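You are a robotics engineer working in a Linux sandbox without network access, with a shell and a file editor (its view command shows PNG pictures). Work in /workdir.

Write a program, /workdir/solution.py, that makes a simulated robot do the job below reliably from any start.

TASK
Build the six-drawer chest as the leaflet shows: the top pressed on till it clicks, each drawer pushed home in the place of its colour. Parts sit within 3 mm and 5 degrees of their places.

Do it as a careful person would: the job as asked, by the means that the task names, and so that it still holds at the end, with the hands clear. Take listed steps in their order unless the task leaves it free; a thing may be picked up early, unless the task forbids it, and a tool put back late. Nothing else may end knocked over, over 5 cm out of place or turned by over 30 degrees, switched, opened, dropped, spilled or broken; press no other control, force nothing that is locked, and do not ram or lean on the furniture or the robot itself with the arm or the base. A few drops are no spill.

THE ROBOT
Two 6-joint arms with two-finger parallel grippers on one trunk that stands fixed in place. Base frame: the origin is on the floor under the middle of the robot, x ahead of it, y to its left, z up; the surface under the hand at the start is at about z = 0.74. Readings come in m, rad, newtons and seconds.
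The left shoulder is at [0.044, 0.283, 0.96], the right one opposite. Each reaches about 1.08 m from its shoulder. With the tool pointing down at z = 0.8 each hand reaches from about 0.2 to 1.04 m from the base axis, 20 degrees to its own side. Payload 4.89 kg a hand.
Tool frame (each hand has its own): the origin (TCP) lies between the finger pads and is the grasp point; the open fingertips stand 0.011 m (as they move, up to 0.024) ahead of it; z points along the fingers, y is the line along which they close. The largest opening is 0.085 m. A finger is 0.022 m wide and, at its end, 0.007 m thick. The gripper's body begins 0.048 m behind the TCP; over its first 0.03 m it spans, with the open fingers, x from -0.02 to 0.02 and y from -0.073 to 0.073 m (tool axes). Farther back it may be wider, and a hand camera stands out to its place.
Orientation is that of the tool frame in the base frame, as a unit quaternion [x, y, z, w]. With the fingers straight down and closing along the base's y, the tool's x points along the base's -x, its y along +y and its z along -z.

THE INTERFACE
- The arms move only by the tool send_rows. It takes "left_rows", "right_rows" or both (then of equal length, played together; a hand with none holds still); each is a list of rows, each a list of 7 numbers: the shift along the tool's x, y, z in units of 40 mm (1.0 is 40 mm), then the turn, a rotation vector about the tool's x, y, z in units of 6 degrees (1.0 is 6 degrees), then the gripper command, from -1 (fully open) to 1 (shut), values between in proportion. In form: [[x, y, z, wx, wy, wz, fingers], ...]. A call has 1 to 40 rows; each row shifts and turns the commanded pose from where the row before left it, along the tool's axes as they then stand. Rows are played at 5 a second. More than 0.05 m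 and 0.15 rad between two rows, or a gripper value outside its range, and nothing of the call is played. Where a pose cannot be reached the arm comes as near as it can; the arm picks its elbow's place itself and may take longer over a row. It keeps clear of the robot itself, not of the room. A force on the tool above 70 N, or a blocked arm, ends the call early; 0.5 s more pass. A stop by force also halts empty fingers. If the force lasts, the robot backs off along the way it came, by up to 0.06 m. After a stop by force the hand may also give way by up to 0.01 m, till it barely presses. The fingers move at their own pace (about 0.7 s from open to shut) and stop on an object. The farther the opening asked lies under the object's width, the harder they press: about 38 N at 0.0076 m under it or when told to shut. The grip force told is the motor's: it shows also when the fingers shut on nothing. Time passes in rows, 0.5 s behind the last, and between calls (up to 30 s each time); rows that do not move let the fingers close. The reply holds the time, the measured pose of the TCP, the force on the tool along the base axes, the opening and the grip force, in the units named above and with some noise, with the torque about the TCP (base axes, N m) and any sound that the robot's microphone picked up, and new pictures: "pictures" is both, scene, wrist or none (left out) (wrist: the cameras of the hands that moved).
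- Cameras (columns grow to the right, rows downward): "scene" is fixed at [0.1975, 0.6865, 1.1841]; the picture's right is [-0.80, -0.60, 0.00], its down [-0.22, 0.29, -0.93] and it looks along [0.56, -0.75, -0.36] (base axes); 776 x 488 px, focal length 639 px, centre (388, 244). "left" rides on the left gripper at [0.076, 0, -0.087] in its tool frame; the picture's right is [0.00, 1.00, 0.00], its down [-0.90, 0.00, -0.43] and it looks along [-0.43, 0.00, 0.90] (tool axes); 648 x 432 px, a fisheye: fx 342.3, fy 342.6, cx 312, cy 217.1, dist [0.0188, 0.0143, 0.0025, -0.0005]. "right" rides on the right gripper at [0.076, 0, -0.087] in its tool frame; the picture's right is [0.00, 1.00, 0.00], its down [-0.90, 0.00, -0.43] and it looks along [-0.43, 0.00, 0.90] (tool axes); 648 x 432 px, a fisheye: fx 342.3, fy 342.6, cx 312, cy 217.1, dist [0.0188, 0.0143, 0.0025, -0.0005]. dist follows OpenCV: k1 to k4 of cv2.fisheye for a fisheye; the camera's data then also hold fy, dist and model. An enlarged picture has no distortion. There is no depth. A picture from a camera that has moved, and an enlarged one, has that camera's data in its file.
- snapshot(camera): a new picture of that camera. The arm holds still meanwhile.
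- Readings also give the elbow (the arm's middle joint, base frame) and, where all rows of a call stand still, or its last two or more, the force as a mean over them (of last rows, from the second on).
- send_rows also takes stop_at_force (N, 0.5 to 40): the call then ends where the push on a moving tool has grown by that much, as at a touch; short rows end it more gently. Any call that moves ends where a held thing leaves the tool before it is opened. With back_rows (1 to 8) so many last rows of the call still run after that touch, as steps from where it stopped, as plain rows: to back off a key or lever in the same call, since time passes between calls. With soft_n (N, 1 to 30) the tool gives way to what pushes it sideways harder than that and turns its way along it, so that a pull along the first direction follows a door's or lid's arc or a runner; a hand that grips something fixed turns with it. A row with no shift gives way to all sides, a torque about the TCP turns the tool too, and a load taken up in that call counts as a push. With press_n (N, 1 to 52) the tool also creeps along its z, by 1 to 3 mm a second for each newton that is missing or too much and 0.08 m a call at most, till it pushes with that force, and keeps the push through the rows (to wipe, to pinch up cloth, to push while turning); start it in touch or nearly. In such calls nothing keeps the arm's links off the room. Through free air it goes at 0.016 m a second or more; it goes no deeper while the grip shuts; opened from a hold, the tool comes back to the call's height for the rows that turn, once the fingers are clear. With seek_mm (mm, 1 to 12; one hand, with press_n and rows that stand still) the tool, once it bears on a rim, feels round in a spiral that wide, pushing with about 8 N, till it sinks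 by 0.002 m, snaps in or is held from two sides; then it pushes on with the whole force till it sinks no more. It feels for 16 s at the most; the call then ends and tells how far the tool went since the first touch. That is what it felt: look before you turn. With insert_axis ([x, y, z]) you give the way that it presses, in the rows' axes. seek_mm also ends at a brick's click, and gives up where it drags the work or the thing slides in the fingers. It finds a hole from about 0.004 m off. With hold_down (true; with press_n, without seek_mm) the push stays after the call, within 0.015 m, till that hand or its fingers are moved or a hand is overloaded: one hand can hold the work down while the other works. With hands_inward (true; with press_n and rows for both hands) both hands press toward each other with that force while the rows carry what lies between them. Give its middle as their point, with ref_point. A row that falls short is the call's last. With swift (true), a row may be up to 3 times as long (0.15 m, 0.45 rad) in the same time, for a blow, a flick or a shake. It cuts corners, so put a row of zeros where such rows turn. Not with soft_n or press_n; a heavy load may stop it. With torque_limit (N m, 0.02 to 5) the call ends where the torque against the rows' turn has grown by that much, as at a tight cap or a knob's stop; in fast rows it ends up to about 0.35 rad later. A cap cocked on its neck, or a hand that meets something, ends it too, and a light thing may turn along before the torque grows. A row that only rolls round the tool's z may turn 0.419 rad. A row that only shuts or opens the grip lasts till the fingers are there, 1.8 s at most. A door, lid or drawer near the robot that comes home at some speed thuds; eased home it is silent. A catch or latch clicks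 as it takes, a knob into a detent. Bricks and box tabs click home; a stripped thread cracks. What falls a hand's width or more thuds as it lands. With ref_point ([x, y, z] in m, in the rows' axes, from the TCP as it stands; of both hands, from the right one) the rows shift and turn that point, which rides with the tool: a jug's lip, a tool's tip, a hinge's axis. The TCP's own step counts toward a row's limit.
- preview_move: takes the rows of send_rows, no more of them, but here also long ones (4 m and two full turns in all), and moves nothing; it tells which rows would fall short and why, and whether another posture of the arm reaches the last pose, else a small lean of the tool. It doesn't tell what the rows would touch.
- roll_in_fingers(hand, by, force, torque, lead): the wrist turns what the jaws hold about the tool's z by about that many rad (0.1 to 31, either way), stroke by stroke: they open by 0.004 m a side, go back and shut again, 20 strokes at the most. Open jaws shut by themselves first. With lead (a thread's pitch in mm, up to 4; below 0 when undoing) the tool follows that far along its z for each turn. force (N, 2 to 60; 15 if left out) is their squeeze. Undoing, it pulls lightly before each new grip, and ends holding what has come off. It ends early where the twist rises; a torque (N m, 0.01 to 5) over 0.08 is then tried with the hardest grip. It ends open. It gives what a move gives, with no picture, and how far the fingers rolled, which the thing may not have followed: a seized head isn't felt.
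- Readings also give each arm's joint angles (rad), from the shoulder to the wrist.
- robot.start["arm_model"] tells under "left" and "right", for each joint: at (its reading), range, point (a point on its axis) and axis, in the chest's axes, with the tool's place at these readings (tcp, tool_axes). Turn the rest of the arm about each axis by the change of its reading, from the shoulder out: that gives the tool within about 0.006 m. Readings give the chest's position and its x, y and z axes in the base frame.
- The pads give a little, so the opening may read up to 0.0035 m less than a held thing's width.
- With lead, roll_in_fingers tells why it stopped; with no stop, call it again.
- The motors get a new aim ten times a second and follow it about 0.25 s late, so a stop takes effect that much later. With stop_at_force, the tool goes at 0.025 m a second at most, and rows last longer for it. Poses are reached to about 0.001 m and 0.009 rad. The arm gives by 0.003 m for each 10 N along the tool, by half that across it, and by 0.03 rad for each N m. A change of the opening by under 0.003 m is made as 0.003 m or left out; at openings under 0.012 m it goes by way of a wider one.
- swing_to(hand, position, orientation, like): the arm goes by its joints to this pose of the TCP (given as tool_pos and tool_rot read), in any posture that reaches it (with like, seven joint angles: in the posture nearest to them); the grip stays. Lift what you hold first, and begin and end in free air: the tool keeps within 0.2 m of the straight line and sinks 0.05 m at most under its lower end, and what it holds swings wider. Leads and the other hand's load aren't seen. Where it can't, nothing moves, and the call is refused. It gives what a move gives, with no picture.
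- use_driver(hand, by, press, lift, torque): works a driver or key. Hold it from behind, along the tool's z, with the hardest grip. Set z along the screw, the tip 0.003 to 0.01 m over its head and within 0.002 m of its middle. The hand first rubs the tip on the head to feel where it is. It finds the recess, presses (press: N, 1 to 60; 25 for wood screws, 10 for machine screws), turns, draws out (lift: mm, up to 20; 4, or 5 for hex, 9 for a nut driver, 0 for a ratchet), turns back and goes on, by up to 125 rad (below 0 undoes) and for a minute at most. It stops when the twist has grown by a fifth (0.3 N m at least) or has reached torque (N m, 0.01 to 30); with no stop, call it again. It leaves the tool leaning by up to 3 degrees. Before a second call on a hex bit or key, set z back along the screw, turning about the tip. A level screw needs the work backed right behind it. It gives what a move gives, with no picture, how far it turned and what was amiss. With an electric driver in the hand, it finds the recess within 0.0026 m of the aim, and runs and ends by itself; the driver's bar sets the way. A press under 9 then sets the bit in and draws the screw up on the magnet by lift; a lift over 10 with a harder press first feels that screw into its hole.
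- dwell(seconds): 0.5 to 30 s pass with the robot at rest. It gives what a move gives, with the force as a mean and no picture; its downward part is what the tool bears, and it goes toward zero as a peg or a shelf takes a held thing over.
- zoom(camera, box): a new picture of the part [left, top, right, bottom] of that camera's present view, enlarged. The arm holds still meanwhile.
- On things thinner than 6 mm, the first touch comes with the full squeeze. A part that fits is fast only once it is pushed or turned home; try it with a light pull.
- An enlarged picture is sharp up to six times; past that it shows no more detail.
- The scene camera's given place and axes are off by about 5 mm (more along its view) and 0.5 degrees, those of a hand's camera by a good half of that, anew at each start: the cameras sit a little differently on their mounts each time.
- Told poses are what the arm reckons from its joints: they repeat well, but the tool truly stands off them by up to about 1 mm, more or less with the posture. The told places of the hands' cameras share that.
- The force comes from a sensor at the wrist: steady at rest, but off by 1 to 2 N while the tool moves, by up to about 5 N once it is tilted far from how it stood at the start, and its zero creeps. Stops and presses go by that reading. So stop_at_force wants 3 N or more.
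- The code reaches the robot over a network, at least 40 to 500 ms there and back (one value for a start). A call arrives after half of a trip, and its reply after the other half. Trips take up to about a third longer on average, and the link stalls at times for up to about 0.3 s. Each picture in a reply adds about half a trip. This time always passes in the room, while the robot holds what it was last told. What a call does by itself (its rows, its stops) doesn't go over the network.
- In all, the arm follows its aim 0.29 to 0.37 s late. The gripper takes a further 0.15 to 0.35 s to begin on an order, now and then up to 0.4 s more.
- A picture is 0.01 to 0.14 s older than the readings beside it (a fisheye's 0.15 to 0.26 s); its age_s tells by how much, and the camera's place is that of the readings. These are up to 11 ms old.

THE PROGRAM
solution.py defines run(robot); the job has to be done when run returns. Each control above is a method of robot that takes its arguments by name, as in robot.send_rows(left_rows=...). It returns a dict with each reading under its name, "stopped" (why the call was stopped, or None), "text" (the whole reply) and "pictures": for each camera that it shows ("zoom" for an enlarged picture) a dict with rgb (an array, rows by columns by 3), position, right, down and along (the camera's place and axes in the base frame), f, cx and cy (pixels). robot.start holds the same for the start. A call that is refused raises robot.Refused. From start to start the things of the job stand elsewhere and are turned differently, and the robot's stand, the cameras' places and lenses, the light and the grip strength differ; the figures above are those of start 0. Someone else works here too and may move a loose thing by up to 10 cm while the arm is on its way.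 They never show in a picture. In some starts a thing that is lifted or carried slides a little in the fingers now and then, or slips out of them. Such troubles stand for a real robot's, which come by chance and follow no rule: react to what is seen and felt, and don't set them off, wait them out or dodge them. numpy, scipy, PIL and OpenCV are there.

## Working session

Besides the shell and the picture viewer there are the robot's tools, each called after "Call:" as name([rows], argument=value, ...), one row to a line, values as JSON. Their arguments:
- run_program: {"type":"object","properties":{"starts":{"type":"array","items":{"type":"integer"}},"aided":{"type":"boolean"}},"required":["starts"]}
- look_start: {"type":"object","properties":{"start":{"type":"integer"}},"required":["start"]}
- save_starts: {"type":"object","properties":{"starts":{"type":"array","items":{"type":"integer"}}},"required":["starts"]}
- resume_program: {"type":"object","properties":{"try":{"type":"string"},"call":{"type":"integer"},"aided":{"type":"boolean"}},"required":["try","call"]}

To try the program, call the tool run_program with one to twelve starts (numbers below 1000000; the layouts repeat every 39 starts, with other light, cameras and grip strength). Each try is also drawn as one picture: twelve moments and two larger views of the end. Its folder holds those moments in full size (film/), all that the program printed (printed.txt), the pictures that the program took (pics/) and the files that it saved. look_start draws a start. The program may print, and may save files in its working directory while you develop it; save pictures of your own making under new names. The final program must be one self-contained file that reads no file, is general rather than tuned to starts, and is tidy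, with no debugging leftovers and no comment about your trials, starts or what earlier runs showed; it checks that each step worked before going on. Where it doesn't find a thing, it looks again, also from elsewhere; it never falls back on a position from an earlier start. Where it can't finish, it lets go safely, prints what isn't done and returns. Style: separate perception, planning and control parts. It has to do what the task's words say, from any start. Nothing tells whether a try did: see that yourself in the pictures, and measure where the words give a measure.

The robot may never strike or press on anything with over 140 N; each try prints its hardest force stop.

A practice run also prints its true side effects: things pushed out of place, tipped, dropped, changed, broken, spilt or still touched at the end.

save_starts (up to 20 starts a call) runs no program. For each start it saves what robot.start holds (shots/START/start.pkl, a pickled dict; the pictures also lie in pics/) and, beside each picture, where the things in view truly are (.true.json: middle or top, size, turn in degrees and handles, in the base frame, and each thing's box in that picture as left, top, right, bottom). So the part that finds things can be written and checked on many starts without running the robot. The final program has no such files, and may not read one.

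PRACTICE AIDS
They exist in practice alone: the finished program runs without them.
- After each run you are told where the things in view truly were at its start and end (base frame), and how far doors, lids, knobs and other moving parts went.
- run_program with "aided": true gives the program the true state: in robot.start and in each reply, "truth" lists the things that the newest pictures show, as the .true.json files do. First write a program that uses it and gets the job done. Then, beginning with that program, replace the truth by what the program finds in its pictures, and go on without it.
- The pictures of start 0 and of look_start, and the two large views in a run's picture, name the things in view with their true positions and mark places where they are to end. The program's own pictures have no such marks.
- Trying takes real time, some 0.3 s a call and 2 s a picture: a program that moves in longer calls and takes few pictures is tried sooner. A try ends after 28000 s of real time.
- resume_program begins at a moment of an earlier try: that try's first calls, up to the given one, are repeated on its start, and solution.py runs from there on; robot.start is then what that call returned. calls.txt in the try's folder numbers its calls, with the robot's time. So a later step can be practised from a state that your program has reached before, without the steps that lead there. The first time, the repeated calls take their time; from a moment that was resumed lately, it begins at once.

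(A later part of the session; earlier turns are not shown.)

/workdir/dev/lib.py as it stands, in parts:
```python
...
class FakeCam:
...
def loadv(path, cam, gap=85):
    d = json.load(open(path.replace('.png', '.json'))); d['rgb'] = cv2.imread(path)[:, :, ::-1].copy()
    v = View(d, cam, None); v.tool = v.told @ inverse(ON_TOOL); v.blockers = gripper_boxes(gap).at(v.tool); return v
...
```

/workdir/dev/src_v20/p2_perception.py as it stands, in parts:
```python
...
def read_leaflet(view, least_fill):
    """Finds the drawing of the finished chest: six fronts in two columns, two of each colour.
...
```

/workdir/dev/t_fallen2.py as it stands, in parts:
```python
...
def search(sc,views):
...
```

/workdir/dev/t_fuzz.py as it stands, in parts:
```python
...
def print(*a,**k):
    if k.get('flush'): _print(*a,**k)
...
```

View /workdir/runs/039_start136/film.png

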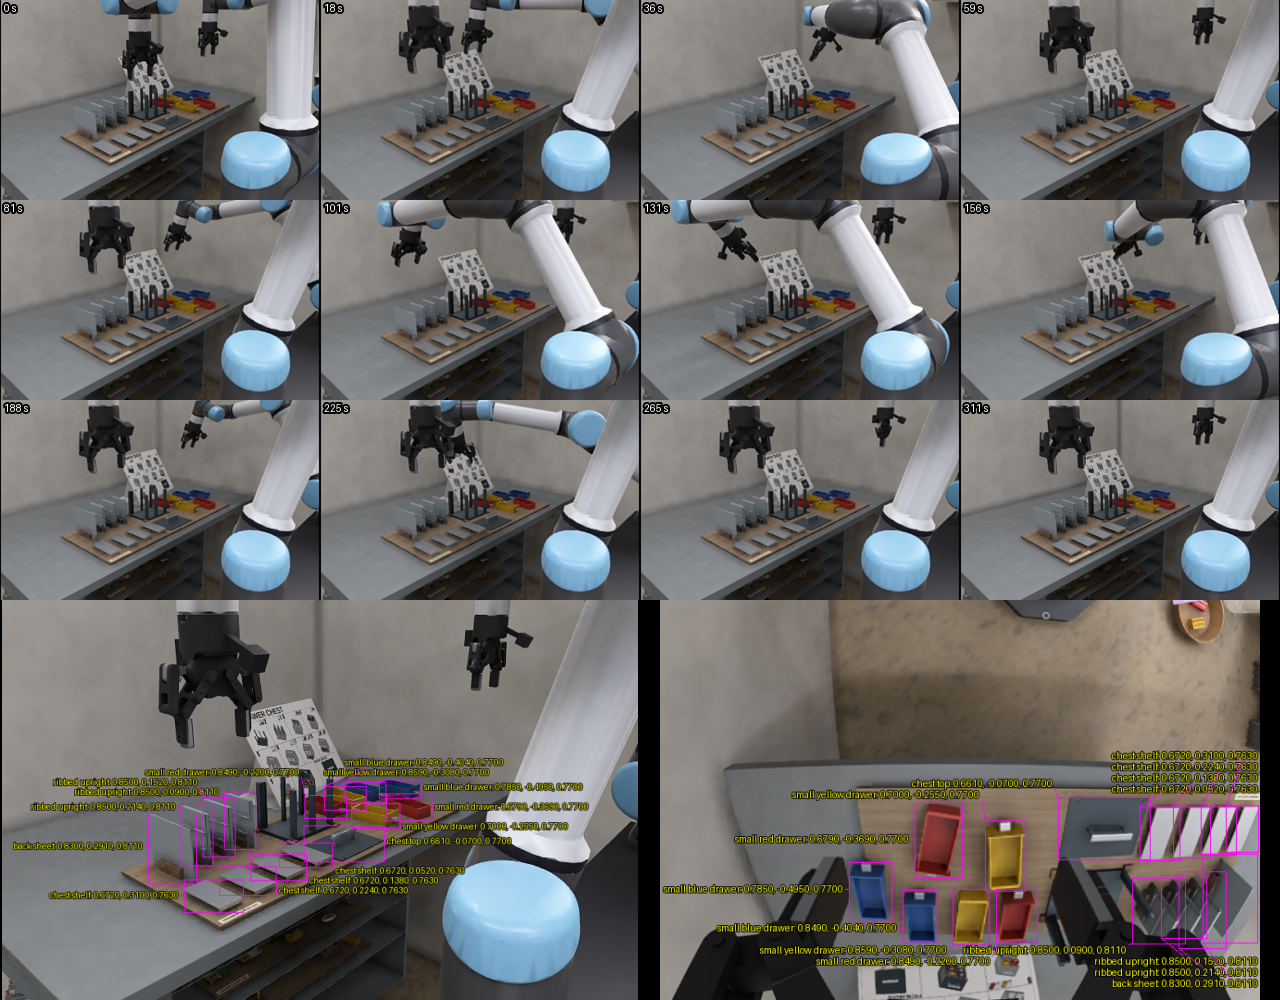

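```bash
cd /workdir && sed -n 560,640p src/p2_perception.py; sed -n 95,200p src/p5_job.py; sed -n 155,170p src/p1_shapes.py
```

```text
                rating = fit_fallen(body, views, others)
                debug_print("  fallen?", body.name, describe(body.pose), round(rating, 2), stands_free(body, others, LEANING))  # DBG
                if rating > FOUND_FALLEN - 0.2:
                    yield rating, body
            middles, normals = placed(shape.hull.centres[:1], poses)[:, 0], poses[:, :3, :3] @ shape.normal
            poses = poses[(np.linalg.norm(middles - middles[0], axis=1) > 10) | (np.abs(normals @ normals[0]) < 0.97)]


def right_way_up(body, views, others):
    """Fits a fallen part, whose outline is much the same four ways round; gives its support."""
    def evidence(guess):
        rating = fit_fallen(guess, views, others)
        found, total = count_edges(guess, views, others, shape.all_edges, 0.4)
        debug_print("  way up", describe(guess.pose), round(rating, 2), found, total - found)  # DBG
        return found - 3 * (total - found), rating, guess.pose

    shape = body.shape
    fit_fallen(body, views, others)
    guesses = [Body(shape, body.pose @ motion) for motion in (np.eye(4), *shape.half_turns)]
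    _, rating, best = max(map(evidence, guesses), key=lambda each: each[0])
    body.pose = max((best @ motion for motion in shape.symmetries), key=lambda each: each[0, 0] + 2 * each[2, 2])
    identify(body, views, others)
    return rating


def right_way_round(body, views, others):
    """Turns a top or a shelf end for end if its marks show at the other end; tells if they showed."""
    reversed_pose = body.pose @ about(body.shape.centre, turn(z=180))
    ratings = [support(Body(body.shape, each), views, others, body.shape.marks, least=0.5)
               for each in (body.pose, reversed_pose)]
    debug_print("  marks", body.name, np.round(ratings, 2))  # DBG
    if ratings[1] > ratings[0] + 0.25:
        body.pose = reversed_pose
    return abs(ratings[1] - ratings[0]) > 0.25


def read_leaflet(view, least_fill):
    """Finds the drawing of the finished chest: six fronts in two columns, two of each colour.

    Gives the colours by row from the bottom and by column from the left, and the drawing's
    pixel; or None.
    """
    masks = np.array([view.colours[colour] for colour in DRAWER_COLOURS])
    coloured = cv2.morphologyEx(np.uint8(masks.any(0)), cv2.MORPH_OPEN, np.ones((2, 2)))
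    joint = int(view.focal / 100) + 1
    count, labels = cv2.connectedComponents(cv2.dilate(coloured, np.ones((joint, joint))))
    up = view.pose[2, :2] / np.linalg.norm(view.pose[2, :2])
    right = np.array([-up[1], up[0]])
    best_fill, best = least_fill, None
    for label in range(1, count):
        pixels = np.argwhere((labels == label) & (coloured > 0))[:, ::-1]
        if len(pixels) < 250 or not masks[:, pixels[:, 1], pixels[:, 0]].any(1).all():
            continue
        corners = [pixels[np.argmax(pixels @ (across * right + height * up))]
                   for across, height in ((-1, -1), (1, -1), (1, 1), (-1, 1))]
        if not 0.8 < np.linalg.norm(corners[1] - corners[0]) / (np.linalg.norm(corners[3] - corners[0]) + 1) < 2.2:
            continue
        warp = cv2.getPerspectiveTransform(np.float32(corners), np.float32([(0, 0), (60, 0), (60, 60), (0, 60)]))
        fills = np.array([cv2.warpPerspective(np.float32(mask), warp, (60, 60)).reshape(3, 20, 2, 30).mean((1, 3))
                          for mask in masks])
        winners = fills.argmax(0)
        fill = (2 * fills.max(0) - fills.sum(0)).min()
        debug_print("  leaflet cluster", pixels.mean(0).round(), len(pixels), winners.tolist(), round(fill, 2))  # DBG
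        if fill > best_fill and (np.bincount(winners.ravel(), minlength=3) == 2).all():
            best_fill, best = fill, ([[DRAWER_COLOURS[index] for index in row] for row in winners], np.mean(corners, 0))
    return best


def triangulate(sightlines):
    """The point nearest to some lines, each given by a point and a direction."""
    across = [np.eye(3) - np.outer(direction, direction) for _, direction in sightlines]
    return np.linalg.solve(sum(across), sum(matrix @ point for matrix, (point, _) in zip(across, sightlines)))


class Survey:
    """Finds the frame, calibrates the cameras on it, finds the parts and reads the leaflet."""

    def __init__(self, cell):
        self.cell, self.scene = cell, cell.scene

    def run(self):
        for _ in range(3):
            try:
                self.find_frame()
                self.calibrate()
                self.read_leaflet()
                self.find_parts()
                break
            except Trouble as trouble:
                print(f"The survey: {trouble}")
        else:
            raise Trouble("the survey did not succeed")
        self.scene.note_homes()

    def find_frame(self):
        cell = self.cell
        for y, yaw in ((-80, 0), (160, 0), (-260, 0), (-80, 30), (160, -30)):
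            middle = np.array([820, y, self.scene.board_height])
            arm = cell.nearer_arm(middle)
            cell.park(cell.other(arm))
            view = cell.view_region(arm, middle + (0, 0, 50), (160, 200), yaw)
            poses = level_poses(FRAME, [view], middle, (160, 200), spread(20, 5))
            found = find(FRAME, [view], poses, 1, arm_error=(3, 0.3))
            if found:
                self.scene.frame = found[0]
                return
        raise Trouble("the chest's frame is not to be seen")

    def calibrate(self):
        """Views the frame from several sides, which tells both its place and the cameras' mounting.

        The pictures tell its height least well, so that is felt, and they are fitted once more.
        """
        def fit(height_spread):
            freedom = {frame: ((6, 6, height_spread, FIXED, FIXED, 2), (0, 0, 0))}
            refine(views, [frame], freedom, (4, 4, *COARSE_TO_FINE, 0.12), arm_error=(0.3, 0.03), mount_error=(6, 0.4))
            debug_print("frame", describe(frame.pose), [round(support(frame, [view]), 2) for view in views])  # DBG
            debug_print("mounts", [describe(arm.camera.mount_error) for arm in cell.arms.values()])  # DBG
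            if any(len(each) < 3 or support(frame, each) < FOUND for each in by_arm):
                raise Trouble("the pictures of the frame do not agree")

        cell, frame = self.cell, self.scene.frame
        middle, corners = transform(frame.pose, (0, 0, 65)), frame.hull.corners()
        by_arm = [cell.views_around(arm, middle, corners, 4, (360, 440)) for arm in (cell.right, cell.left)]
        views = [*by_arm[0], *by_arm[1]]
        fit(6)
        touch = frame.pose @ touching_down((FRONT + 6, 0, POST_TOP), 0, 40)
        able = [arm for arm in (cell.left, cell.right) if arm.reach.spare(shift(z=150) @ touch) > 0]
        frame.pose = shift(z=np.mean([self.feel_height(arm, touch) for arm in able or [cell.right]])) @ frame.pose
        fit(FIXED)
        self.scene.datum = frame.pose

    def feel_height(self, arm, touch):
        """Touches a post of the frame from above; gives how much higher it is than it was thought to be."""
        cell = self.cell
        cell.park(cell.other(arm))
        arm.set_opening(0)
        cell.travel(arm, shift(z=150) @ touch)
        arm.move(shift(z=12) @ touch, step=30)
        met = arm.feel(shift(z=-8) @ touch, force=3, step=1)
        higher = arm.tool[2, 3] - touch[2, 3] + Arm.GIVE
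        arm.move(shift(z=150) @ touch)
        arm.set_opening(FULL_OPENING)
        debug_print("felt", arm.hand, met, round(higher, 2), arm.force)  # DBG
        if not met:
            raise Trouble("the frame's post is not felt where it is seen")
        return higher

    def read_leaflet(self):
        """Reads the drawers' colours from two places, which also tells where the leaflet stands."""
        cell, frame = self.cell, self.scene.frame
        readings, sightlines = [], []
        for y, yaw in ((-250, 0), (-250, -30), (-400, 0), (-100, 0), (-250, 30), (100, 0), (300, 0), (300, 30)):
            middle = transform(frame.pose, (150, y, 40))
            arm = cell.nearer_arm(middle)
            cell.park(cell.other(arm))
            cell.go_to_view(arm, middle, 330, yaw, 30)
            wide = cell.look(arm, middle + np.array([(0, -170, -40), (0, 170, 60)]))
            glimpse = read_leaflet(wide, least_fill=0.1)
            if not glimpse:
                continue
            spot = wide.pose[:3, 3] + 330 * wide.ray(glimpse[1])
            close = cell.look(arm, spot + np.array([(0, -55, 0), (0, 55, 0)]))
            reading = read_leaflet(close, least_fill=0.3)
            if reading:
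                readings.append(reading[0])
                sightlines.append((close.pose[:3, 3], close.ray(reading[1])))
                if readings.count(reading[0]) == 2:
                    drawing = triangulate(sightlines)
                    self.scene.colours = reading[0]
                    self.scene.leaflet = LEAFLET.at(pose(drawing))
                    debug_print("leaflet", reading[0], drawing.round())  # DBG
                    return
        raise Trouble("the leaflet's drawing of the finished chest cannot be read")

    def find_parts(self):
        """Looks all over the board, and from other sides as long as a loose part is missing.


# The board, the racks and the risers, relative to the parts that come on them.
STANDS = {FRAME: [((-231, 109), (-430, 430), (-BOARD_THICKNESS, 0))],
          UPRIGHT: both_sides([((-30, 30), (5, 15), (0, RACK_HEIGHT))]),
          BACK: both_sides([((-41, 41), (2, 12), (0, RACK_HEIGHT))]),
          SHELF: [((18, 102), (-17, 17), (-RISER_HEIGHT, 0))]}
# The leaflet leans back on a stand; this is the space around it, relative to its drawing of the finished chest.
LEAFLET = Boxes.spanning([((-42, 150), (-250, 190), (-70, 285))]).at(turn(y=28))


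@dataclass(eq=False)
class Body:
    """One part, where it was last seen."""
    shape: Shape
    pose: np.ndarray
    colour: str = "grey"
```

```bash
cd /workdir && cat dev/mont.py; cat dev/lib.py; sed -n 1,75p runs/039_start136/calls.txt | tr '\n' ';'
```

```text
import sys, cv2, numpy as np
def mont(files,out='/tmp/m.png',cols=3,size=648):
    ims=[]
    for f in files:
        im=cv2.imread(f); s=size/max(im.shape[:2]); im=cv2.resize(im,None,fx=s,fy=s,interpolation=cv2.INTER_AREA if s<1 else cv2.INTER_CUBIC)
        cv2.putText(im,f.split('/')[-1],(5,18),0,0.6,(255,0,255),2); ims.append(im)
    h=max(i.shape[0] for i in ims)
    ims=[cv2.copyMakeBorder(i,0,h-i.shape[0],0,size-i.shape[1],cv2.BORDER_CONSTANT) for i in ims]
    while len(ims)%cols: ims.append(ims[0]*0)
    cv2.imwrite(out,np.vstack([np.hstack(ims[i:i+cols]) for i in range(0,len(ims),cols)]))
if __name__=='__main__':
    a=sys.argv[1:]; mont(a[3:],a[0],int(a[1]),int(a[2]))
"""offline access to the program's parts"""
import glob, json, sys, pickle, time
for _f in sorted(glob.glob('/workdir/src/p[0-9]_*.py'))+['/workdir/src/dbg.py']:
    exec(compile(open(_f).read(), _f, 'exec'))
np.set_printoptions(precision=2, suppress=True, linewidth=160)
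class FakeCam:
    def __init__(s, c=None):
        s.mount_error = np.eye(4) if c is None else pose(np.array(c[:3])*1000) @ turn(*np.degrees(c[3:]))
ON_TOOL = pose((76,0,-87), Rotation.from_matrix(np.array([[0,1,0],[-.9026,0,-.4305],[-.4305,0,.9026]]).T).as_matrix())
def loadv(path, cam, gap=85):
    d = json.load(open(path.replace('.png', '.json'))); d['rgb'] = cv2.imread(path)[:, :, ::-1].copy()
    v = View(d, cam, None); v.tool = v.told @ inverse(ON_TOOL); v.blockers = gripper_boxes(gap).at(v.tool); return v
def tile(ims, cols, out='/tmp/m.png', size=None):
    if size: ims=[cv2.resize(i,(size,size*i.shape[0]//i.shape[1]),interpolation=cv2.INTER_AREA) for i in ims]
    h=max(i.shape[0] for i in ims); w=max(i.shape[1] for i in ims)
    ims=[cv2.copyMakeBorder(i,0,h-i.shape[0]+3,0,w-i.shape[1]+3,cv2.BORDER_CONSTANT) for i in ims]
    while len(ims)%cols: ims.append(ims[0]*0)
    cv2.imwrite(out,np.vstack([np.hstack(ims[i:i+cols]) for i in range(0,len(ims),cols)]))
def debug_print(*a): print(*a)
def zooms(run): return sorted(glob.glob(f'/workdir/runs/{run}/pics/*_zoom.png'))
1 0.1 s snapshot;2 0.2 s snapshot;3 2.9 s send_rows;4 5.5 s send_rows;5 5.6 s zoom;6 8.1 s send_rows;7 12.2 s send_rows;8 12.2 s zoom;9 15.0 s send_rows;10 15.1 s zoom;11 17.5 s send_rows;12 17.6 s zoom;13 20.5 s send_rows;14 20.5 s zoom;15 24.1 s send_rows;16 28.1 s send_rows;17 28.1 s zoom;18 30.8 s send_rows;19 30.9 s zoom;20 33.4 s send_rows;21 33.5 s zoom;22 36.1 s send_rows;23 36.2 s zoom;24 42.8 s send_rows;25 45.0 s send_rows;26 47.1 s send_rows;27 51.2 s send_rows;28 53.2 s send_rows;29 54.9 s send_rows;30 58.7 s send_rows;31 60.7 s send_rows;32 63.7 s send_rows;33 65.8 s send_rows;34 69.9 s send_rows;35 71.9 s send_rows;36 73.8 s send_rows;37 80.7 s send_rows;38 80.7 s zoom;39 82.9 s send_rows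;40 83.0 s zoom;41 85.4 s send_rows;42 85.5 s zoom;43 88.3 s send_rows;44 88.4 s zoom;45 90.9 s send_rows;46 90.9 s zoom;47 94.3 s send_rows;48 98.2 s send_rows;49 98.3 s zoom;50 100.7 s send_rows;51 100.7 s zoom;52 102.9 s send_rows;53 102.9 s zoom;54 106.5 s send_rows;55 109.5 s send_rows;56 109.6 s zoom;57 114.6 s send_rows;58 114.6 s zoom;59 117.3 s send_rows;60 117.4 s zoom;61 119.8 s send_rows;62 119.9 s zoom;63 123.0 s send_rows;64 123.1 s zoom;65 126.6 s send_rows;66 130.6 s send_rows;67 130.6 s zoom;68 133.2 s send_rows;69 133.2 s zoom;70 135.8 s send_rows;71 135.8 s zoom;72 138.5 s send_rows;73 138.6 s zoom;74 144.9 s send_rows;75 147.1 s send_rows;
```

```bash
cd /workdir && P=runs/039_start136/pics; python3 dev/mont.py /tmp/m.png 3 560 $P/050_zoom.png $P/052_zoom.png $P/054_zoom.png $P/057_zoom.png $P/059_zoom.png $P/063_zoom.png $P/066_zoom.png $P/068_zoom.png $P/072_zoom.png; cat > /tmp/t.py <<'E'
exec(open('/workdir/dev/lib.py').read())
for n in (50,52,54,57,59,63,66,68,72):
    v=loadv(f'/workdir/runs/039_start136/pics/{n:03d}_zoom.png',FakeCam())
    print(n, round(v.focal), read_leaflet(v,0.1))
E
OMP_NUM_THREADS=1 python3 /tmp/t.py; grep -n "def colours" -B3 -A25 src/p2_perception.py
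```

```text
50 637 None
  leaflet cluster [457. 276.] 1579 [[0, 1], [0, 1], [0, 0]] 0.12
  leaflet cluster [220. 570.] 610 [[1, 2], [1, 2], [0, 0]] 0.06
52 683 None
  leaflet cluster [497. 399.] 4212 [[2, 2], [2, 2], [2, 2]] 0.07
54 637 None
57 637 None
  leaflet cluster [248. 405.] 5585 [[2, 1], [0, 2], [2, 2]] -0.06
59 717 None
63 642 None
66 642 None
68 720 None
72 498 None
```

View /tmp/m.png

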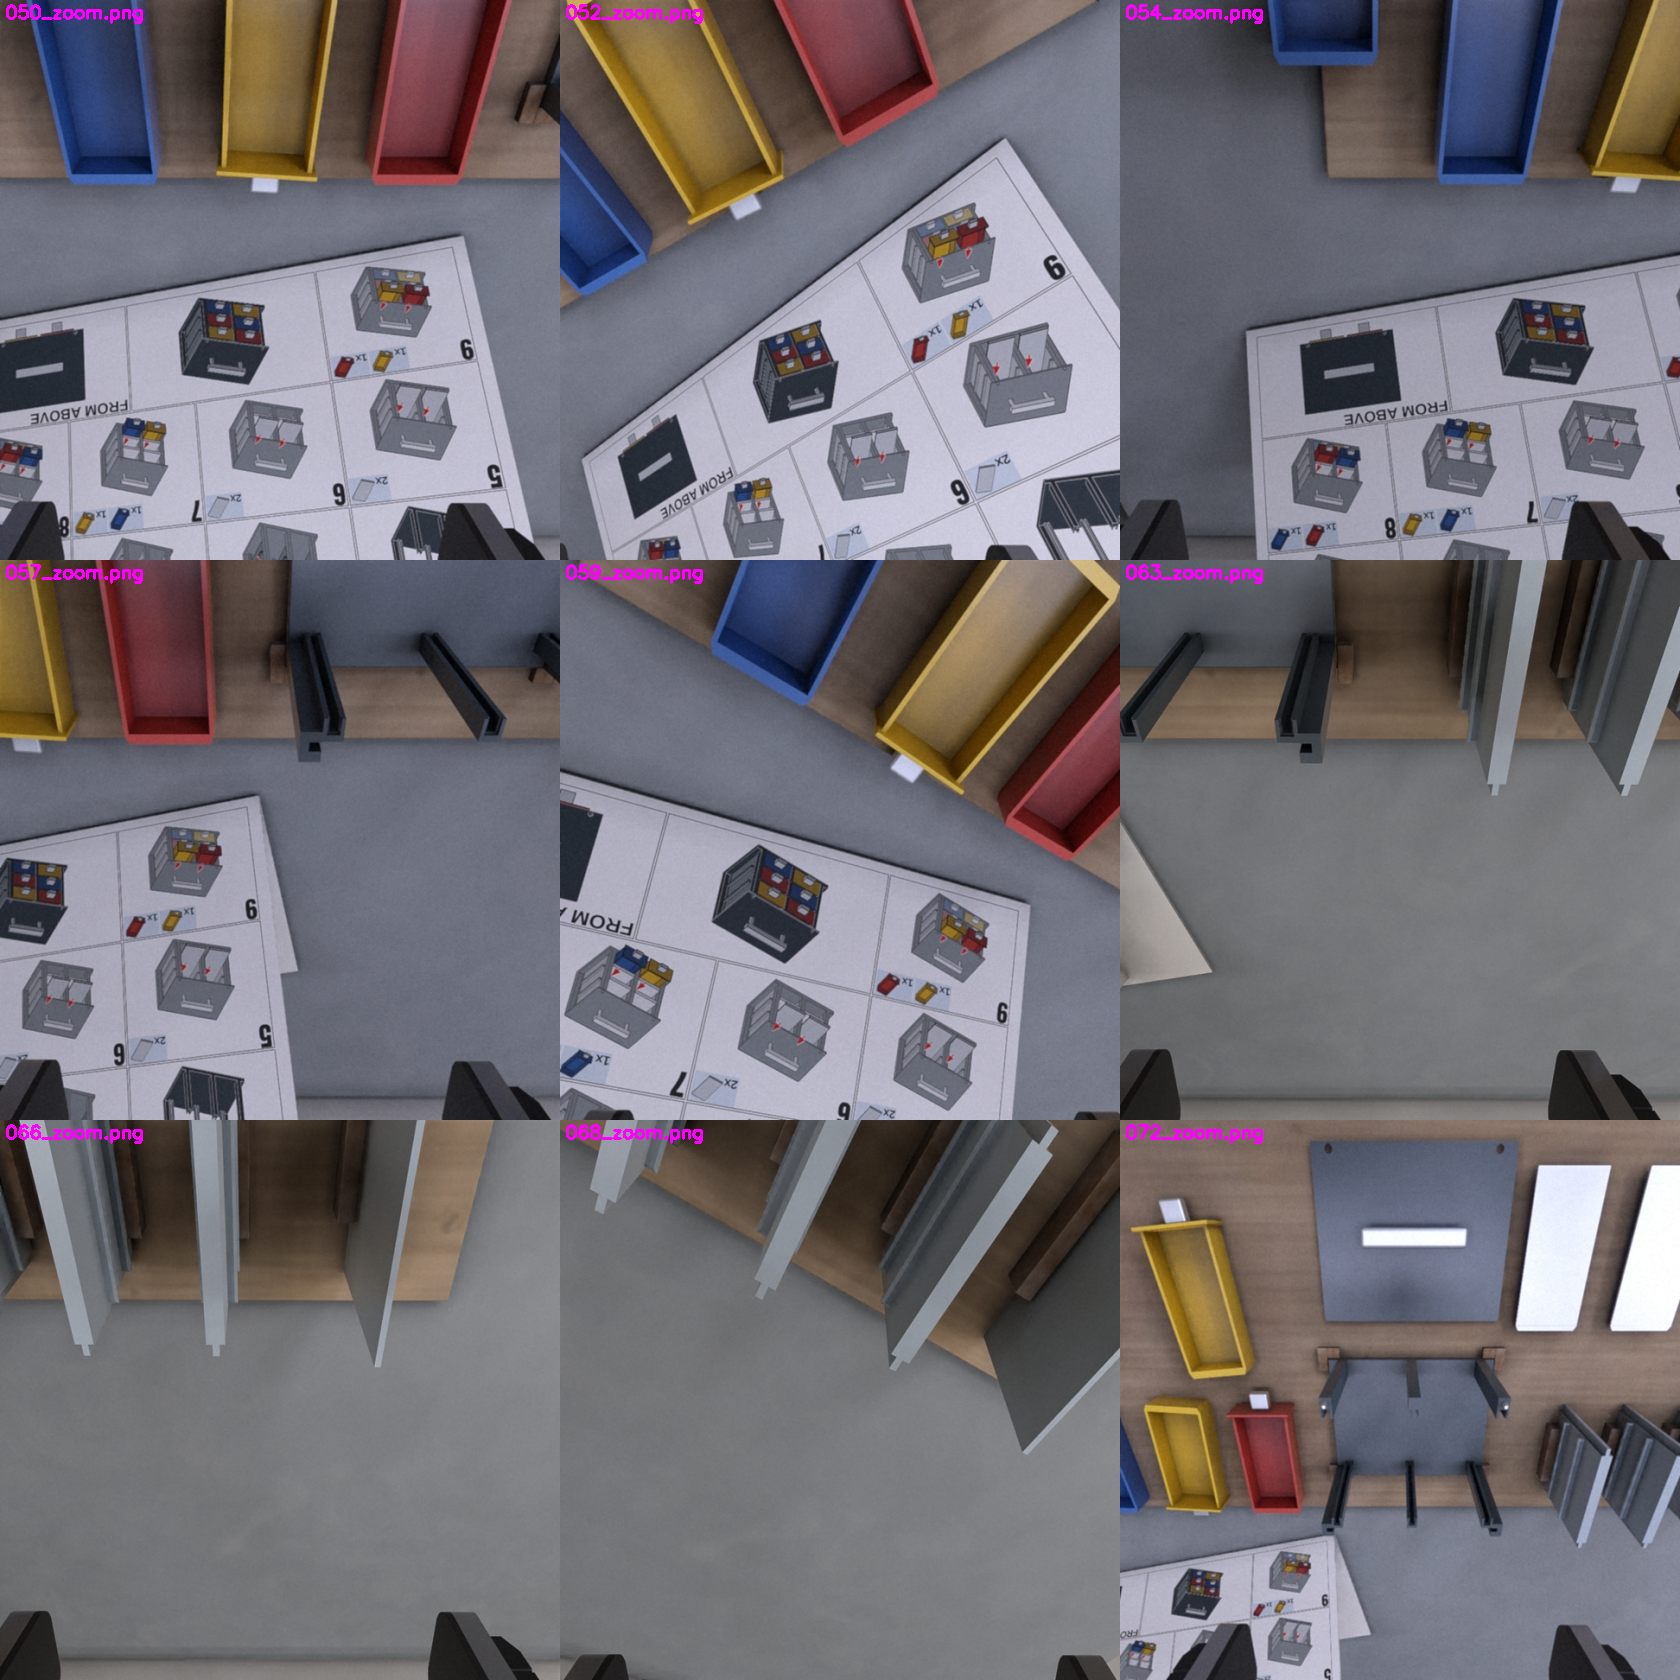

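```bash
cd /workdir && grep -n "colours\|colour" src/p2_perception.py src/p1_shapes.py src/p5_job.py src/p6_handle.py src/p7_build.py src/p3_planning.py src/p4_control.py| head -70; sed -n 1,135p src/p2_perception.py
```

```text
src/p2_perception.py:10:def colour_masks(rgb):
src/p2_perception.py:61:        self.colours = colour_masks(self.rgb)
src/p2_perception.py:263:def colour_scores(shape, look, poses, view):
src/p2_perception.py:267:    return (view.colours[look][rows, columns] & inside.T).mean(0)
src/p2_perception.py:307:        poses = poses[scores(poses, functools.partial(colour_scores, shape, look)) >= 0.6]
src/p2_perception.py:340:    coloured = np.zeros(len(spots), bool)
src/p2_perception.py:344:        coloured |= inside & (cv2.dilate(np.uint8(view.colours[shape.look]), np.ones((9, 9)))[rows, columns] > 0)
src/p2_perception.py:345:    spots = spots[coloured & (Boxes.joined(other.hull for other in others).distances(centres) > 7)]
src/p2_perception.py:470:def drawer_colour(body, views):
src/p2_perception.py:476:        votes += [view.colours[colour][rows, columns].sum() for colour in DRAWER_COLOURS]
src/p2_perception.py:505:    """Tells a drawer's colour, and the front of a top or a shelf."""
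src/p2_perception.py:507:        body.colour = drawer_colour(body, views)
src/p2_perception.py:597:    """Finds the drawing of the finished chest: six fronts in two columns, two of each colour.
src/p2_perception.py:599:    Gives the colours by row from the bottom and by column from the left, and the drawing's
src/p2_perception.py:602:    masks = np.array([view.colours[colour] for colour in DRAWER_COLOURS])
src/p2_perception.py:603:    coloured = cv2.morphologyEx(np.uint8(masks.any(0)), cv2.MORPH_OPEN, np.ones((2, 2)))
src/p2_perception.py:605:    count, labels = cv2.connectedComponents(cv2.dilate(coloured, np.ones((joint, joint))))
src/p2_perception.py:610:        pixels = np.argwhere((labels == label) & (coloured > 0))[:, ::-1]
src/p1_shapes.py:170:    colour: str = "grey"
src/p1_shapes.py:175:        return self.shape.name if self.colour == "grey" else f"{self.colour} {self.shape.name}"
src/p5_job.py:172:        """Reads the drawers' colours from two places, which also tells where the leaflet stands."""
src/p5_job.py:192:                    self.scene.colours = reading[0]
src/p7_build.py:263:        steps = leaflet_steps(builder.scene.colours)
src/p7_build.py:267:            debug_print("STEP", step.title, step.colour)  # DBG
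src/p3_planning.py:168:        self.colours = None         # of the drawers, by row from the bottom and column from the left
src/p3_planning.py:283:    colour: str = "grey"
src/p3_planning.py:297:        return (part.shape, part.colour) == (self.shape, self.colour)
src/p3_planning.py:300:def leaflet_steps(colours):
src/p3_planning.py:301:    """The steps in the leaflet's order, with the drawers' colours by row and column."""
src/p3_planning.py:310:    for row, pair, floor, ceiling in zip(("bottom", "middle", "top"), colours, floors, ceilings):
src/p3_planning.py:311:        steps += [Step(f"the {row} {side} drawer", DRAWER, shift(FRONT, y, floor), colour, ceiling - floor)
src/p3_planning.py:312:                  for (side, y), colour in zip(sides, pair)]
# ======================================================================================
# Perception
# ======================================================================================

def told_pose(picture):
    axes = np.array([picture["right"], picture["down"], picture["along"]]).T
    return pose(1000 * np.asarray(picture["position"]), Rotation.from_matrix(axes).as_matrix())


def colour_masks(rgb):
    """Where a picture is clearly red, yellow or blue; where it is tinted so, even under glare; where grey or white."""
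    red, green, blue = cv2.GaussianBlur(rgb, (0, 0), 0.8).astype(np.float32).transpose(2, 0, 1) + 4
    masks = {"red": (red > 1.55 * green) & (blue > 0.6 * green) & (red > 1.4 * blue),
             "yellow": (red < 1.7 * green) & (blue < 0.58 * green),
             "blue": (blue > 1.3 * red) & (blue > 1.15 * green),
             "grey": (red < 1.3 * blue) & (blue < 1.45 * red)}
    masks["tinted"] = (masks["red"] | (blue < 0.68 * green) | ((red > 1.12 * green) & (blue > 0.9 * green))
                       | ((blue > 1.14 * red) & (blue > 1.06 * green)))
    masks["white"] = masks["grey"] & (blue > min(np.median(red), 150))
    return masks


class Camera:
    """The camera on one hand, and how it truly sits on its mount."""

    def __init__(self, robot, hand, tool):
        self.robot, self.hand = robot, hand
        self.lens = robot.snapshot(camera=hand)["pictures"][hand]
        self.on_tool = inverse(tool) @ told_pose(self.lens)
        self.mount_error = np.eye(4)

    def fisheye_pixels(self, tool, points):
        local = transform(inverse(tool @ self.on_tool @ self.mount_error), points)
        radius = np.hypot(local[:, 0], local[:, 1]) + 1e-9
        angle = np.arctan2(radius, local[:, 2])
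        bent = angle * np.polyval([*self.lens["dist"][::-1], 1], angle ** 2)
        focal, centre = (self.lens["f"], self.lens["fy"]), (self.lens["cx"], self.lens["cy"])
        return local[:, :2] * (bent / radius)[:, None] * focal + centre

    def look(self, tool, points, blockers):
        """An enlarged picture of the points, as far as they are in view."""
        height, width = self.lens["rgb"].shape[:2]
        pixels = np.clip(self.fisheye_pixels(tool, points), 0, (width, height))
        low, high = pixels.min(0), pixels.max(0)
        size = np.minimum(np.maximum(high - low + 12, 64), (width, height))
        corner = np.clip((low + high - size) / 2, 0, (width, height) - size)
        box = [int(value) for value in (*corner, *(corner + size))]
        return View(self.robot.zoom(camera=self.hand, box=box)["pictures"]["zoom"], self, blockers)


class View:
    """An undistorted picture with its camera's pose, and the grippers that may stand in it."""

    DIRECTIONS = 8

    def __init__(self, picture, camera, blockers):
        self.rgb, self.camera, self.blockers = np.ascontiguousarray(picture["rgb"]), camera, blockers
        self.focal, self.centre = picture["f"], np.array([picture["cx"], picture["cy"]])
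        self.told = told_pose(picture)
        self.arm_error = np.eye(4)
        self.colours = colour_masks(self.rgb)

    @property
    def pose(self):
        return self.told @ self.camera.mount_error @ self.arm_error

    def project(self, points):
        """The points' pixels, and whether they lie within the picture."""
        to_camera, (height, width, _) = inverse(self.pose), self.rgb.shape
        local = to_camera[:3, :3] @ np.reshape(points, (-1, 3)).T + to_camera[:3, 3:]
        columns, rows = pixels = self.focal * local[:2] / np.maximum(local[2], 1) + self.centre[:, None]
        inside = (local[2] > 20) & (columns > 4) & (columns < width - 4) & (rows > 4) & (rows < height - 4)
        return pixels.T.reshape(*points.shape[:-1], 2), inside.reshape(points.shape[:-1])

    def ray(self, pixel):
        return unit(np.insert((pixel - self.centre) / self.focal, 2, 1, axis=-1) @ self.pose[:3, :3].T)

    def tones(self, blur):
        """The picture, smoothed, on a scale where dark and light edges count alike."""
        return cv2.GaussianBlur(20 * np.sqrt(self.rgb.astype(np.float32) + 8), (0, 0), blur)

    def edge_distances(self):
        """For each direction of edge, how far each pixel lies from such an edge, in quarters of a pixel."""
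        slopes = np.array([cv2.Sobel(self.tones(1), cv2.CV_32F, *order) for order in ((1, 0), (0, 1))])
        strongest = (slopes ** 2).sum(0).argmax(2)[None, ..., None]
        across, down = np.take_along_axis(slopes, strongest, 3)[..., 0]
        edges = cv2.Canny(across.astype(np.int16), down.astype(np.int16), 16, 28, L2gradient=True) > 0
        direction = np.degrees(np.arctan2(down, across)) + 90
        chosen = (edges & (np.abs(wrap(2 * (direction - angle))) < 44)
                  for angle in np.arange(self.DIRECTIONS) * 180 / self.DIRECTIONS)
        distances = (cv2.distanceTransform(np.uint8(~each), cv2.DIST_L2, 3).clip(0, 99) for each in chosen)
        return np.array([cv2.convertScaleAbs(each, alpha=4) for each in distances])

    def corners(self):
        """Where two straight edges meet: the ray to each corner, and the normals of the planes through its edges."""
        tones = np.uint8(np.clip(self.tones(0.6) - 70, 0, 255))
        found = [cv2.createLineSegmentDetector().detect(tones[..., channel].copy())[0] for channel in (0, 2)]
        ends = np.vstack([np.zeros((0, 1, 4)), *(each for each in found if each is not None)]).reshape(-1, 2, 2) + 0.5
        ends = ends[np.linalg.norm(ends[:, 1] - ends[:, 0], axis=1) > 18]
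        ends = np.vstack([ends, ends[:, ::-1]])
        along = unit(ends[:, 1] - ends[:, 0])
        meeting = np.linalg.norm(ends[:, None, 0] - ends[:, 0], axis=2) < 13
        pairs = np.argwhere(meeting & (along @ (along[:, ::-1] * (1, -1)).T > 0.3))
        planes = unit(np.cross(self.ray(ends[:, 0]), self.ray(ends[:, 1])))[pairs]
        return unit(np.cross(planes[:, 0], planes[:, 1])), planes

    def edges_across(self, pixels, normals, reach, blur):
        """The strongest edges along each normal: their offsets in pixels, and their strengths up to 1."""
        steps = np.arange(-reach, reach + 1)
        profile = 0
        for aside in (-2, 0, 2):
            spots = pixels + aside * normals[:, ::-1] * (1, -1) - 0.5
            spots = np.float32(spots[:, None] + steps[:, None] * normals[:, None])
            profile = profile + cv2.remap(self.tones(blur), spots[..., 0], spots[..., 1], cv2.INTER_LINEAR,
                                          borderMode=cv2.BORDER_REPLICATE) / 3
        slope = np.linalg.norm(profile[:, 2:] - profile[:, :-2], axis=2) / 2
        before, here, after = slope[:, :-2], slope[:, 1:-1], slope[:, 2:]
        peak = (here > before) & (here >= after) & (here > 1.8 / np.sqrt(blur))
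        offsets = steps[2:-2] + peak * 0.5 * (before - after) / np.minimum(before - 2 * here + after, -1e-6)
        strengths = peak * here / (here + 5)
        best = np.argsort(-strengths, axis=1)[:, :6]
        return np.take_along_axis(offsets, best, 1), np.take_along_axis(strengths, best, 1)


class Sighting:
    """The edges of one body that one view should show."""

    def __init__(self, view, body, others, edges=None):
        self.view, self.body = view, body
        edges = body.shape.edges if edges is None else edges
        edges = edges[view.project(transform(body.pose, edges[:, :3]))[1]]
        solids = Boxes.joined([view.blockers, *(each.solid for each in {body, *others})])
```

```bash
cd /workdir && ls runs | wc -l; ls shots | wc -l; nproc; cat runs/039_start136/pics/050_zoom.json | head -c 900; echo; cat > /tmp/t.py <<'E'
import cv2, numpy as np, glob, json
def cast(rgb):
    p=cv2.resize(rgb,None,fx=.25,fy=.25,interpolation=cv2.INTER_AREA).reshape(-1,3).astype(float)
    p=p[(p.max(1)<245)&(p.min(1)>50)]
    c=np.log(p[:,[0,2]]/p[:,1:2])
    m=np.zeros(2)
    for r in (.25,.15,.1,.07):
        s=np.linalg.norm(c-m,axis=1)<r
        if s.sum()<20: break
        m=np.median(c[s],0)
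    return np.exp(m).round(3), round(s.mean(),2)
for f in sorted(glob.glob('runs/039_start136/pics/*.png'))[:24]:
    print(f[-13:],cast(cv2.imread(f)[:,:,::-1]))
im=cv2.imread('runs/039_start136/pics/050_zoom.png')[:,:,::-1]
for n,(x,y) in dict(paper=(180,400),body=(225,415),table=(300,260),body2=(50,400)).items(): print(n, im[y-3:y+4,x-3:x+4].mean((0,1)).round())
E
python3 /tmp/t.py
```

```text
177
20
2
{"position": [0.7699, -0.3196, 1.1136], "right": [0.002, 1.0, -0.0023], "down": [0.6978, 0.0003, 0.7163], "along": [0.7163, -0.003, -0.6978], "f": 636.7, "cx": 284.9, "cy": 461.8, "age_s": 0.222}
/000_left.png (array([0.992, 1.026]), np.float64(0.38))
000_right.png (array([0.98 , 1.115]), np.float64(0.46))
000_scene.png (array([1.028, 0.976]), np.float64(0.83))
/001_left.png (array([0.992, 1.028]), np.float64(0.38))
002_right.png (array([0.98 , 1.115]), np.float64(0.46))
/006_zoom.png (array([0.971, 1.126]), np.float64(0.45))
/010_zoom.png (array([0.962, 1.163]), np.float64(0.58))
/012_zoom.png (array([0.951, 1.169]), np.float64(0.57))
/015_zoom.png (array([0.938, 1.186]), np.float64(0.52))
/017_zoom.png (array([0.97 , 1.126]), np.float64(0.3))
/021_zoom.png (array([0.949, 1.062]), np.float64(0.67))
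/024_zoom.png (array([0.99, 1.02]), np.float64(0.34))
/026_zoom.png (array([0.964, 1.072]), np.float64(0.55))
/029_zoom.png (array([0.973, 1.034]), np.float64(0.56))
/050_zoom.png (array([1.   , 1.106]), np.float64(0.74))
/052_zoom.png (array([0.992, 1.107]), np.float64(0.78))
/054_zoom.png (array([0.98, 1.11]), np.float64(0.84))
/057_zoom.png (array([0.974, 1.12 ]), np.float64(0.77))
/059_zoom.png (array([0.983, 1.112]), np.float64(0.78))
/063_zoom.png (array([0.991, 1.017]), np.float64(0.87))
/066_zoom.png (array([0.991, 1.018]), np.float64(0.9))
/068_zoom.png (array([0.991, 1.017]), np.float64(0.93))
/072_zoom.png (array([0.972, 1.123]), np.float64(0.46))
/075_zoom.png (array([0.959, 1.167]), np.float64(0.57))
paper [181. 180. 197.]
body [41. 47. 57.]
table [114. 118. 133.]
body2 [37. 42. 53.]
```

```bash
cd /workdir && cat > /tmp/t.py <<'E'
import cv2, numpy as np, glob, json, os, re
def cast(rgb):
    p=cv2.resize(rgb,None,fx=.25,fy=.25,interpolation=cv2.INTER_AREA).reshape(-1,3).astype(float)
    p=p[(p.max(1)<245)&(p.min(1)>50)]
    c=np.log(p[:,[0,2]]/p[:,1:2])
    m=np.zeros(2)
    for r in (.25,.15,.1,.07):
        s=np.linalg.norm(c-m,axis=1)<r
        if s.sum()<20: break
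        m=np.median(c[s],0)
    return np.exp(m).round(3), round(s.mean(),2)
seen={}
for d in sorted(glob.glob('runs/*_start*')):
    n=int(re.search(r'start(\d+)',d).group(1))
    if os.path.exists(d+'/pics/000_left.png'): seen[n]=d
rows=[]
for n,d in sorted(seen.items()):
    l=cast(cv2.imread(d+'/pics/000_left.png')[:,:,::-1]); r=cast(cv2.imread(d+'/pics/000_right.png')[:,:,::-1])
    rows.append([n,*l[0],*r[0]])
    print(n,d[5:8],l[0],r[0],end=' | ')
rows=np.array(rows); print(); print(rows[:,1:].mean(0),rows[:,1:].std(0),rows[:,1:].min(0),rows[:,1:].max(0))
E
python3 /tmp/t.py
```

```text
0 031 [1.011 0.927] [1.007 0.924] | 1 018 [0.987 0.901] [1.    0.943] | 2 031 [1.011 0.926] [1.066 0.869] | 3 031 [1.109 0.81 ] [1.024 0.92 ] | 4 031 [1.036 0.883] [1.081 0.848] | 5 020 [1.    0.964] [1.052 0.907] | 6 031 [1.019 0.922] [1.037 0.915] | 7 031 [0.995 0.93 ] [0.993 0.932] | 8 018 [1.048 0.904] [1.    0.927] | 9 031 [1.013 0.975] [1.044 0.948] | 10 031 [1.103 0.827] [1.031 0.891] | 11 031 [1.048 0.841] [0.979 0.953] | 12 018 [0.984 0.952] [1.005 0.926] | 13 018 [1.039 0.96 ] [0.986 0.946] | 14 031 [1.099 0.869] [0.978 0.921] | 15 017 [1.022 0.954] [1.01  0.942] | 16 031 [0.935 0.975] [1.036 0.869] | 18 031 [0.982 0.925] [1.042 0.884] | 19 008 [0.977 0.918] [0.974 0.903] | 20 030 [1.013 0.916] [1.053 0.901] | 21 030 [1.1   0.832] [1.037 0.918] | 22 030 [1.054 0.857] [1.047 0.938] | 23 030 [1.032 0.947] [1.021 0.924] | 24 030 [1.    0.966] [0.975 0.96 ] | 25 030 [1.019 0.93 ] [1.022 0.935] | 26 030 [0.972 0.976] [1.008 0.914] | 27 030 [1.066 0.89 ] [1.    0.963] | 28 030 [1.025 0.956] [1.019 0.934] | 40 024 [0.963 0.975] [1.019 0.966] | 41 025 [1.047 0.865] [1.037 0.868] | 42 028 [1.017 0.933] [1.013 0.901] | 43 028 [1.03  0.869] [1.049 0.906] | 48 027 [0.993 0.955] [1.048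 0.917] | 49 024 [0.98  0.977] [1.051 0.904] | 50 028 [1.125 0.84 ] [1.019 0.981] | 53 024 [0.986 0.965] [0.993 0.934] | 54 025 [1.05  0.909] [1.062 0.877] | 56 028 [1.047 0.896] [1.016 0.891] | 57 026 [1.147 0.824] [1.    0.971] | 58 025 [1.039 0.952] [1.16  0.894] | 59 037 [1.063 0.911] [1.01  0.914] | 60 037 [1.074 0.891] [1.039 0.893] | 61 037 [1.015 0.917] [1.007 0.92 ] | 62 037 [1.033 0.919] [1.    0.909] | 63 037 [0.969 0.944] [1.09  0.864] | 64 037 [0.937 0.971] [0.957 0.991] | 65 037 [0.993 0.92 ] [1.007 0.893] | 66 037 [1.013 0.957] [1.065 0.92 ] | 67 037 [1.005 0.946] [1.007 0.947] | 78 028 [0.987 0.974] [0.992 0.947] | 79 028 [1.013 0.956] [1.022 0.966] | 80 029 [1.101 0.854] [0.959 0.976] | 81 029 [1.013 0.964] [1.019 0.969] | 82 029 [1.035 0.908] [1.016 0.9  ] | 83 028 [1.    0.857] [0.992 0.931] | 84 028 [0.961 0.957] [0.984 0.923] | 85 028 [1.008 0.94 ] [1.077 0.894] | 86 028 [1.089 0.854] [1.027 0.947] | 87 029 [1.017 0.94 ] [1.04  0.924] | 88 029 [1.    0.958] [0.993 0.951] | 89 029 [1.024 0.906] [1.028 0.902] | 90 029 [1.136 0.845] [0.99  0.985] | 91 029 [1.064 0.906] [1.07  0.886] | 92 029 [1.046 0.899] [1.086 0.867] | 93 029 [1.    0.941] [1.019 0.899] | 96 037 [1.114 0.864] [1.028 0.991] | 117 038 [1.    0.988] [1.069 0.911] | 118 038 [1.042 0.927] [0.978 0.901] | 119 038 [1.073 0.831] [1.025 0.944] | 120 038 [1.037 0.968] [1.016 0.965] | 121 038 [1.074 0.896] [1.058 0.923] | 122 038 [1.032 0.925] [1.025 0.928] | 123 038 [1.062 0.883] [1.063 0.883] | 124 038 [1.028 0.925] [1.051 0.9  ] | 125 038 [0.977 1.   ] [1.025 0.933] | 126 038 [0.992 0.95 ] [1.005 0.939] | 127 039 [0.972 0.949] [1.096 0.865] | 128 039 [1.061 0.897] [1.05  0.896] | 129 039 [1.115 0.867] [1.095 0.875] | 130 039 [1.06  0.882] [1.063 0.852] | 131 039 [0.968 0.935] [1.051 0.888] |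 132 039 [1.117 0.827] [1.091 0.857] | 133 039 [0.984 0.924] [0.992 0.918] | 134 039 [1.075 0.889] [0.995 0.914] | 135 039 [0.985 0.903] [1.044 0.881] | 136 039 [0.992 1.026] [0.98  1.115] | 
[1.02882558 0.91725581 1.02662791 0.92048837] [0.04606471 0.04644857 0.03532805 0.03932357] [0.935 0.81  0.957 0.848] [1.147 1.026 1.16  1.115]
```

```bash
cd /workdir && python3 dev/mont.py /tmp/m.png 3 560 runs/039_start136/pics/000_left.png runs/039_start136/pics/000_right.png runs/039_start136/pics/000_scene.png runs/039_start132/pics/000_left.png runs/039_start132/pics/000_right.png runs/039_start132/pics/000_scene.png runs/026_start57/pics/000_left.png runs/025_start58/pics/000_right.png runs/037_start64/pics/000_left.png; sed -n 255,350p src/p2_perception.py; sed -n 465,482p src/p2_perception.py; grep -n "look\b\|look=" src/p1_shapes.py
```

```text
def placed(points, poses):
    """The points under each of many poses."""
    moved = poses[:, :3].reshape(-1, 4) @ np.insert(points, 3, 1, axis=1).T
    return moved.reshape(len(poses), 3, len(points)).swapaxes(1, 2)


def colour_scores(shape, look, poses, view):
    """For each pose, the share of the shape's inner points that have the look."""
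    pixels, inside = view.project(placed(shape.inner, poses))
    columns, rows = (pixels.T * inside.T).astype(int)
    return (view.colours[look][rows, columns] & inside.T).mean(0)


def outline_scores(outline, poses, view, tolerance):
    """For each pose, how much of the outline lies within tolerance of an edge that runs the same way."""
    points = outline[:, :3]
    pixels, inside = view.project(placed(points, poses))
    across, down = (view.project(placed(points + outline[:, 3:6], poses))[0] - pixels).T
    direction = np.rint(np.arctan2(down, across, dtype=np.float32) * (View.DIRECTIONS / np.pi)).astype(int)
    eyes = np.einsum("nk,nkj->jn", view.pose[:3, 3] - poses[:, :3, 3], poses[:, :3, :3])
    facing = np.logical_or(*(normals @ eyes > (normals * points).sum(1, keepdims=True)
                             for normals in (outline[:, 6:9], outline[:, 9:12])))
    columns, rows = (pixels.T * inside.T).astype(int)
    apart = view.edge_distances[direction % View.DIRECTIONS, rows, columns]
    apart = apart * np.float32(np.linalg.norm(eyes.T - points[0], axis=1) / (4 * view.focal * tolerance))
    return (np.exp(-0.5 * apart ** 2) * (inside.T & facing)).sum(0) / (facing.sum(0) + 1)


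def rank_poses(shape, batches, views, fallen=False):
    """The more promising of many poses, which come in batches; the best first.

    A level pose is judged by the view that suits it best, a fallen one by all that face it, and two
    at least must. Shelves are shiny: they look white only as long as they lie level.
    """
    def scores(poses, score):
        table = np.zeros((len(views), len(poses)))
        for view, row in zip(views, table):
            shown = np.flatnonzero(view.project(placed(shape.centre[None], poses)[:, 0])[1])
            if fallen:
                shown = shown[faces(view, shape, poses[shown])]
            for some in np.array_split(shown, len(shown) // 500 + 1):
                row[some] = score(poses[some], view) + 1e-6
        return table.sum(0) / np.maximum((table > 0).sum(0), 2) if fallen else table.max(0)

    def by_outline(poses, count):
        return scores(poses, lambda some, view: outline_scores(shape.outline[:count], some, view, 2.5))

    look = "grey" if fallen and shape is SHELF else shape.look
    kept, merits = np.zeros((0, 4, 4)), np.zeros(0)
    for poses in batches:
        poses = poses[scores(poses, functools.partial(colour_scores, shape, look)) >= 0.6]
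        kept, merits = np.concatenate([kept, poses]), np.concatenate([merits, by_outline(poses, 24)])
        best = np.argsort(-merits)[:6000]
        kept, merits = kept[best], merits[best]
    return kept[np.argsort(-by_outline(kept, 200))]


def openness(view, shape, poses):
    """For each pose, how squarely the view meets the shape: 0 edge-on, 1 face-on."""
    rays = unit(placed(shape.centre[None], poses)[:, 0] - view.pose[:3, 3])
    return np.abs((rays * (poses[:, :3, :3] @ shape.normal)).sum(1))


def faces(view, shape, poses):
    """For each pose, whether the view has most of the shape in it, and not edge-on."""
    return (view.project(placed(shape.inner, poses))[1].mean(1) > 0.6) & (openness(view, shape, poses) > 0.2)


def distinct(shape, poses, apart):
    """Yields the poses in their order, but for those that lie near an earlier one."""
    while len(poses):
        yield poses[0]
        ends = placed(shape.inner[[0, -1]], poses)
        poses = poses[np.linalg.norm(ends - ends[0], axis=2).max(1) > apart]


def level_poses(shape, views, middle, half_size, yaws, others=()):
    """Yields for each yaw the level poses at the height of middle, all over a region.

    They lie wherever the views show the shape's look and none of the other bodies stands.
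    """
    spots = grid(spread(half_size[0], 4), spread(half_size[1], 4), (0,)) + middle
    centres = spots + (0, 0, shape.centre[2])
    coloured = np.zeros(len(spots), bool)
    for view in views:
        pixels, inside = view.project(centres)
        columns, rows = (pixels.T * inside).astype(int)
        coloured |= inside & (cv2.dilate(np.uint8(view.colours[shape.look]), np.ones((9, 9)))[rows, columns] > 0)
    spots = spots[coloured & (Boxes.joined(other.hull for other in others).distances(centres) > 7)]
    for yaw in yaws:
        poses = np.tile(turn(z=yaw) @ shift(*-shape.centre[:2]), (len(spots), 1, 1))
        poses[:, :3, 3] += spots
        yield poses

    debug_print("    fits", [(round(float(each[0]), 2), round(float(each[1]), 2)) for each in fits])  # DBG
    rating, face, part.pose, chest.pose = max(fits, key=lambda each: each[0])
    return rating >= FOUND and face >= FOUND_FACE


def drawer_colour(body, views):
    inside = transform(body.pose, grid(range(2, 112, 4), range(-26, 27, 4), (15,)))
    votes = np.zeros(len(DRAWER_COLOURS))
    for view in views:
        pixels, shown = view.project(inside)
        columns, rows = pixels[shown].astype(int).T
        votes += [view.colours[colour][rows, columns].sum() for colour in DRAWER_COLOURS]
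    return DRAWER_COLOURS[votes.argmax()]


def find(shape, views, batches, count, others=(), likely=(), arm_error=(0.5, 0.05)):
    """Up to count parts of one kind that rest at the likely poses or near any in the batches, clear of the others."""
    poses, found = np.array([*likely, *rank_poses(shape, batches, views)]), []
51:    checks; inner points lie in one plane and have its look, grey, white or tinted, from any side;
56:    def __init__(self, name, spans, inner, rounded=(), hull=None, marks=(), chamfered=None, look="grey",
58:        self.name, self.look, self.pinches = name, look, pinches
141:    inner=((8, 40, 74, 106), (-20, 0, 20), (SHELF_THICKNESS / 2,)), look="white",
151:    look="tinted", chamfered=lambda x, y, z: (x > 107) & (y > 23),
```

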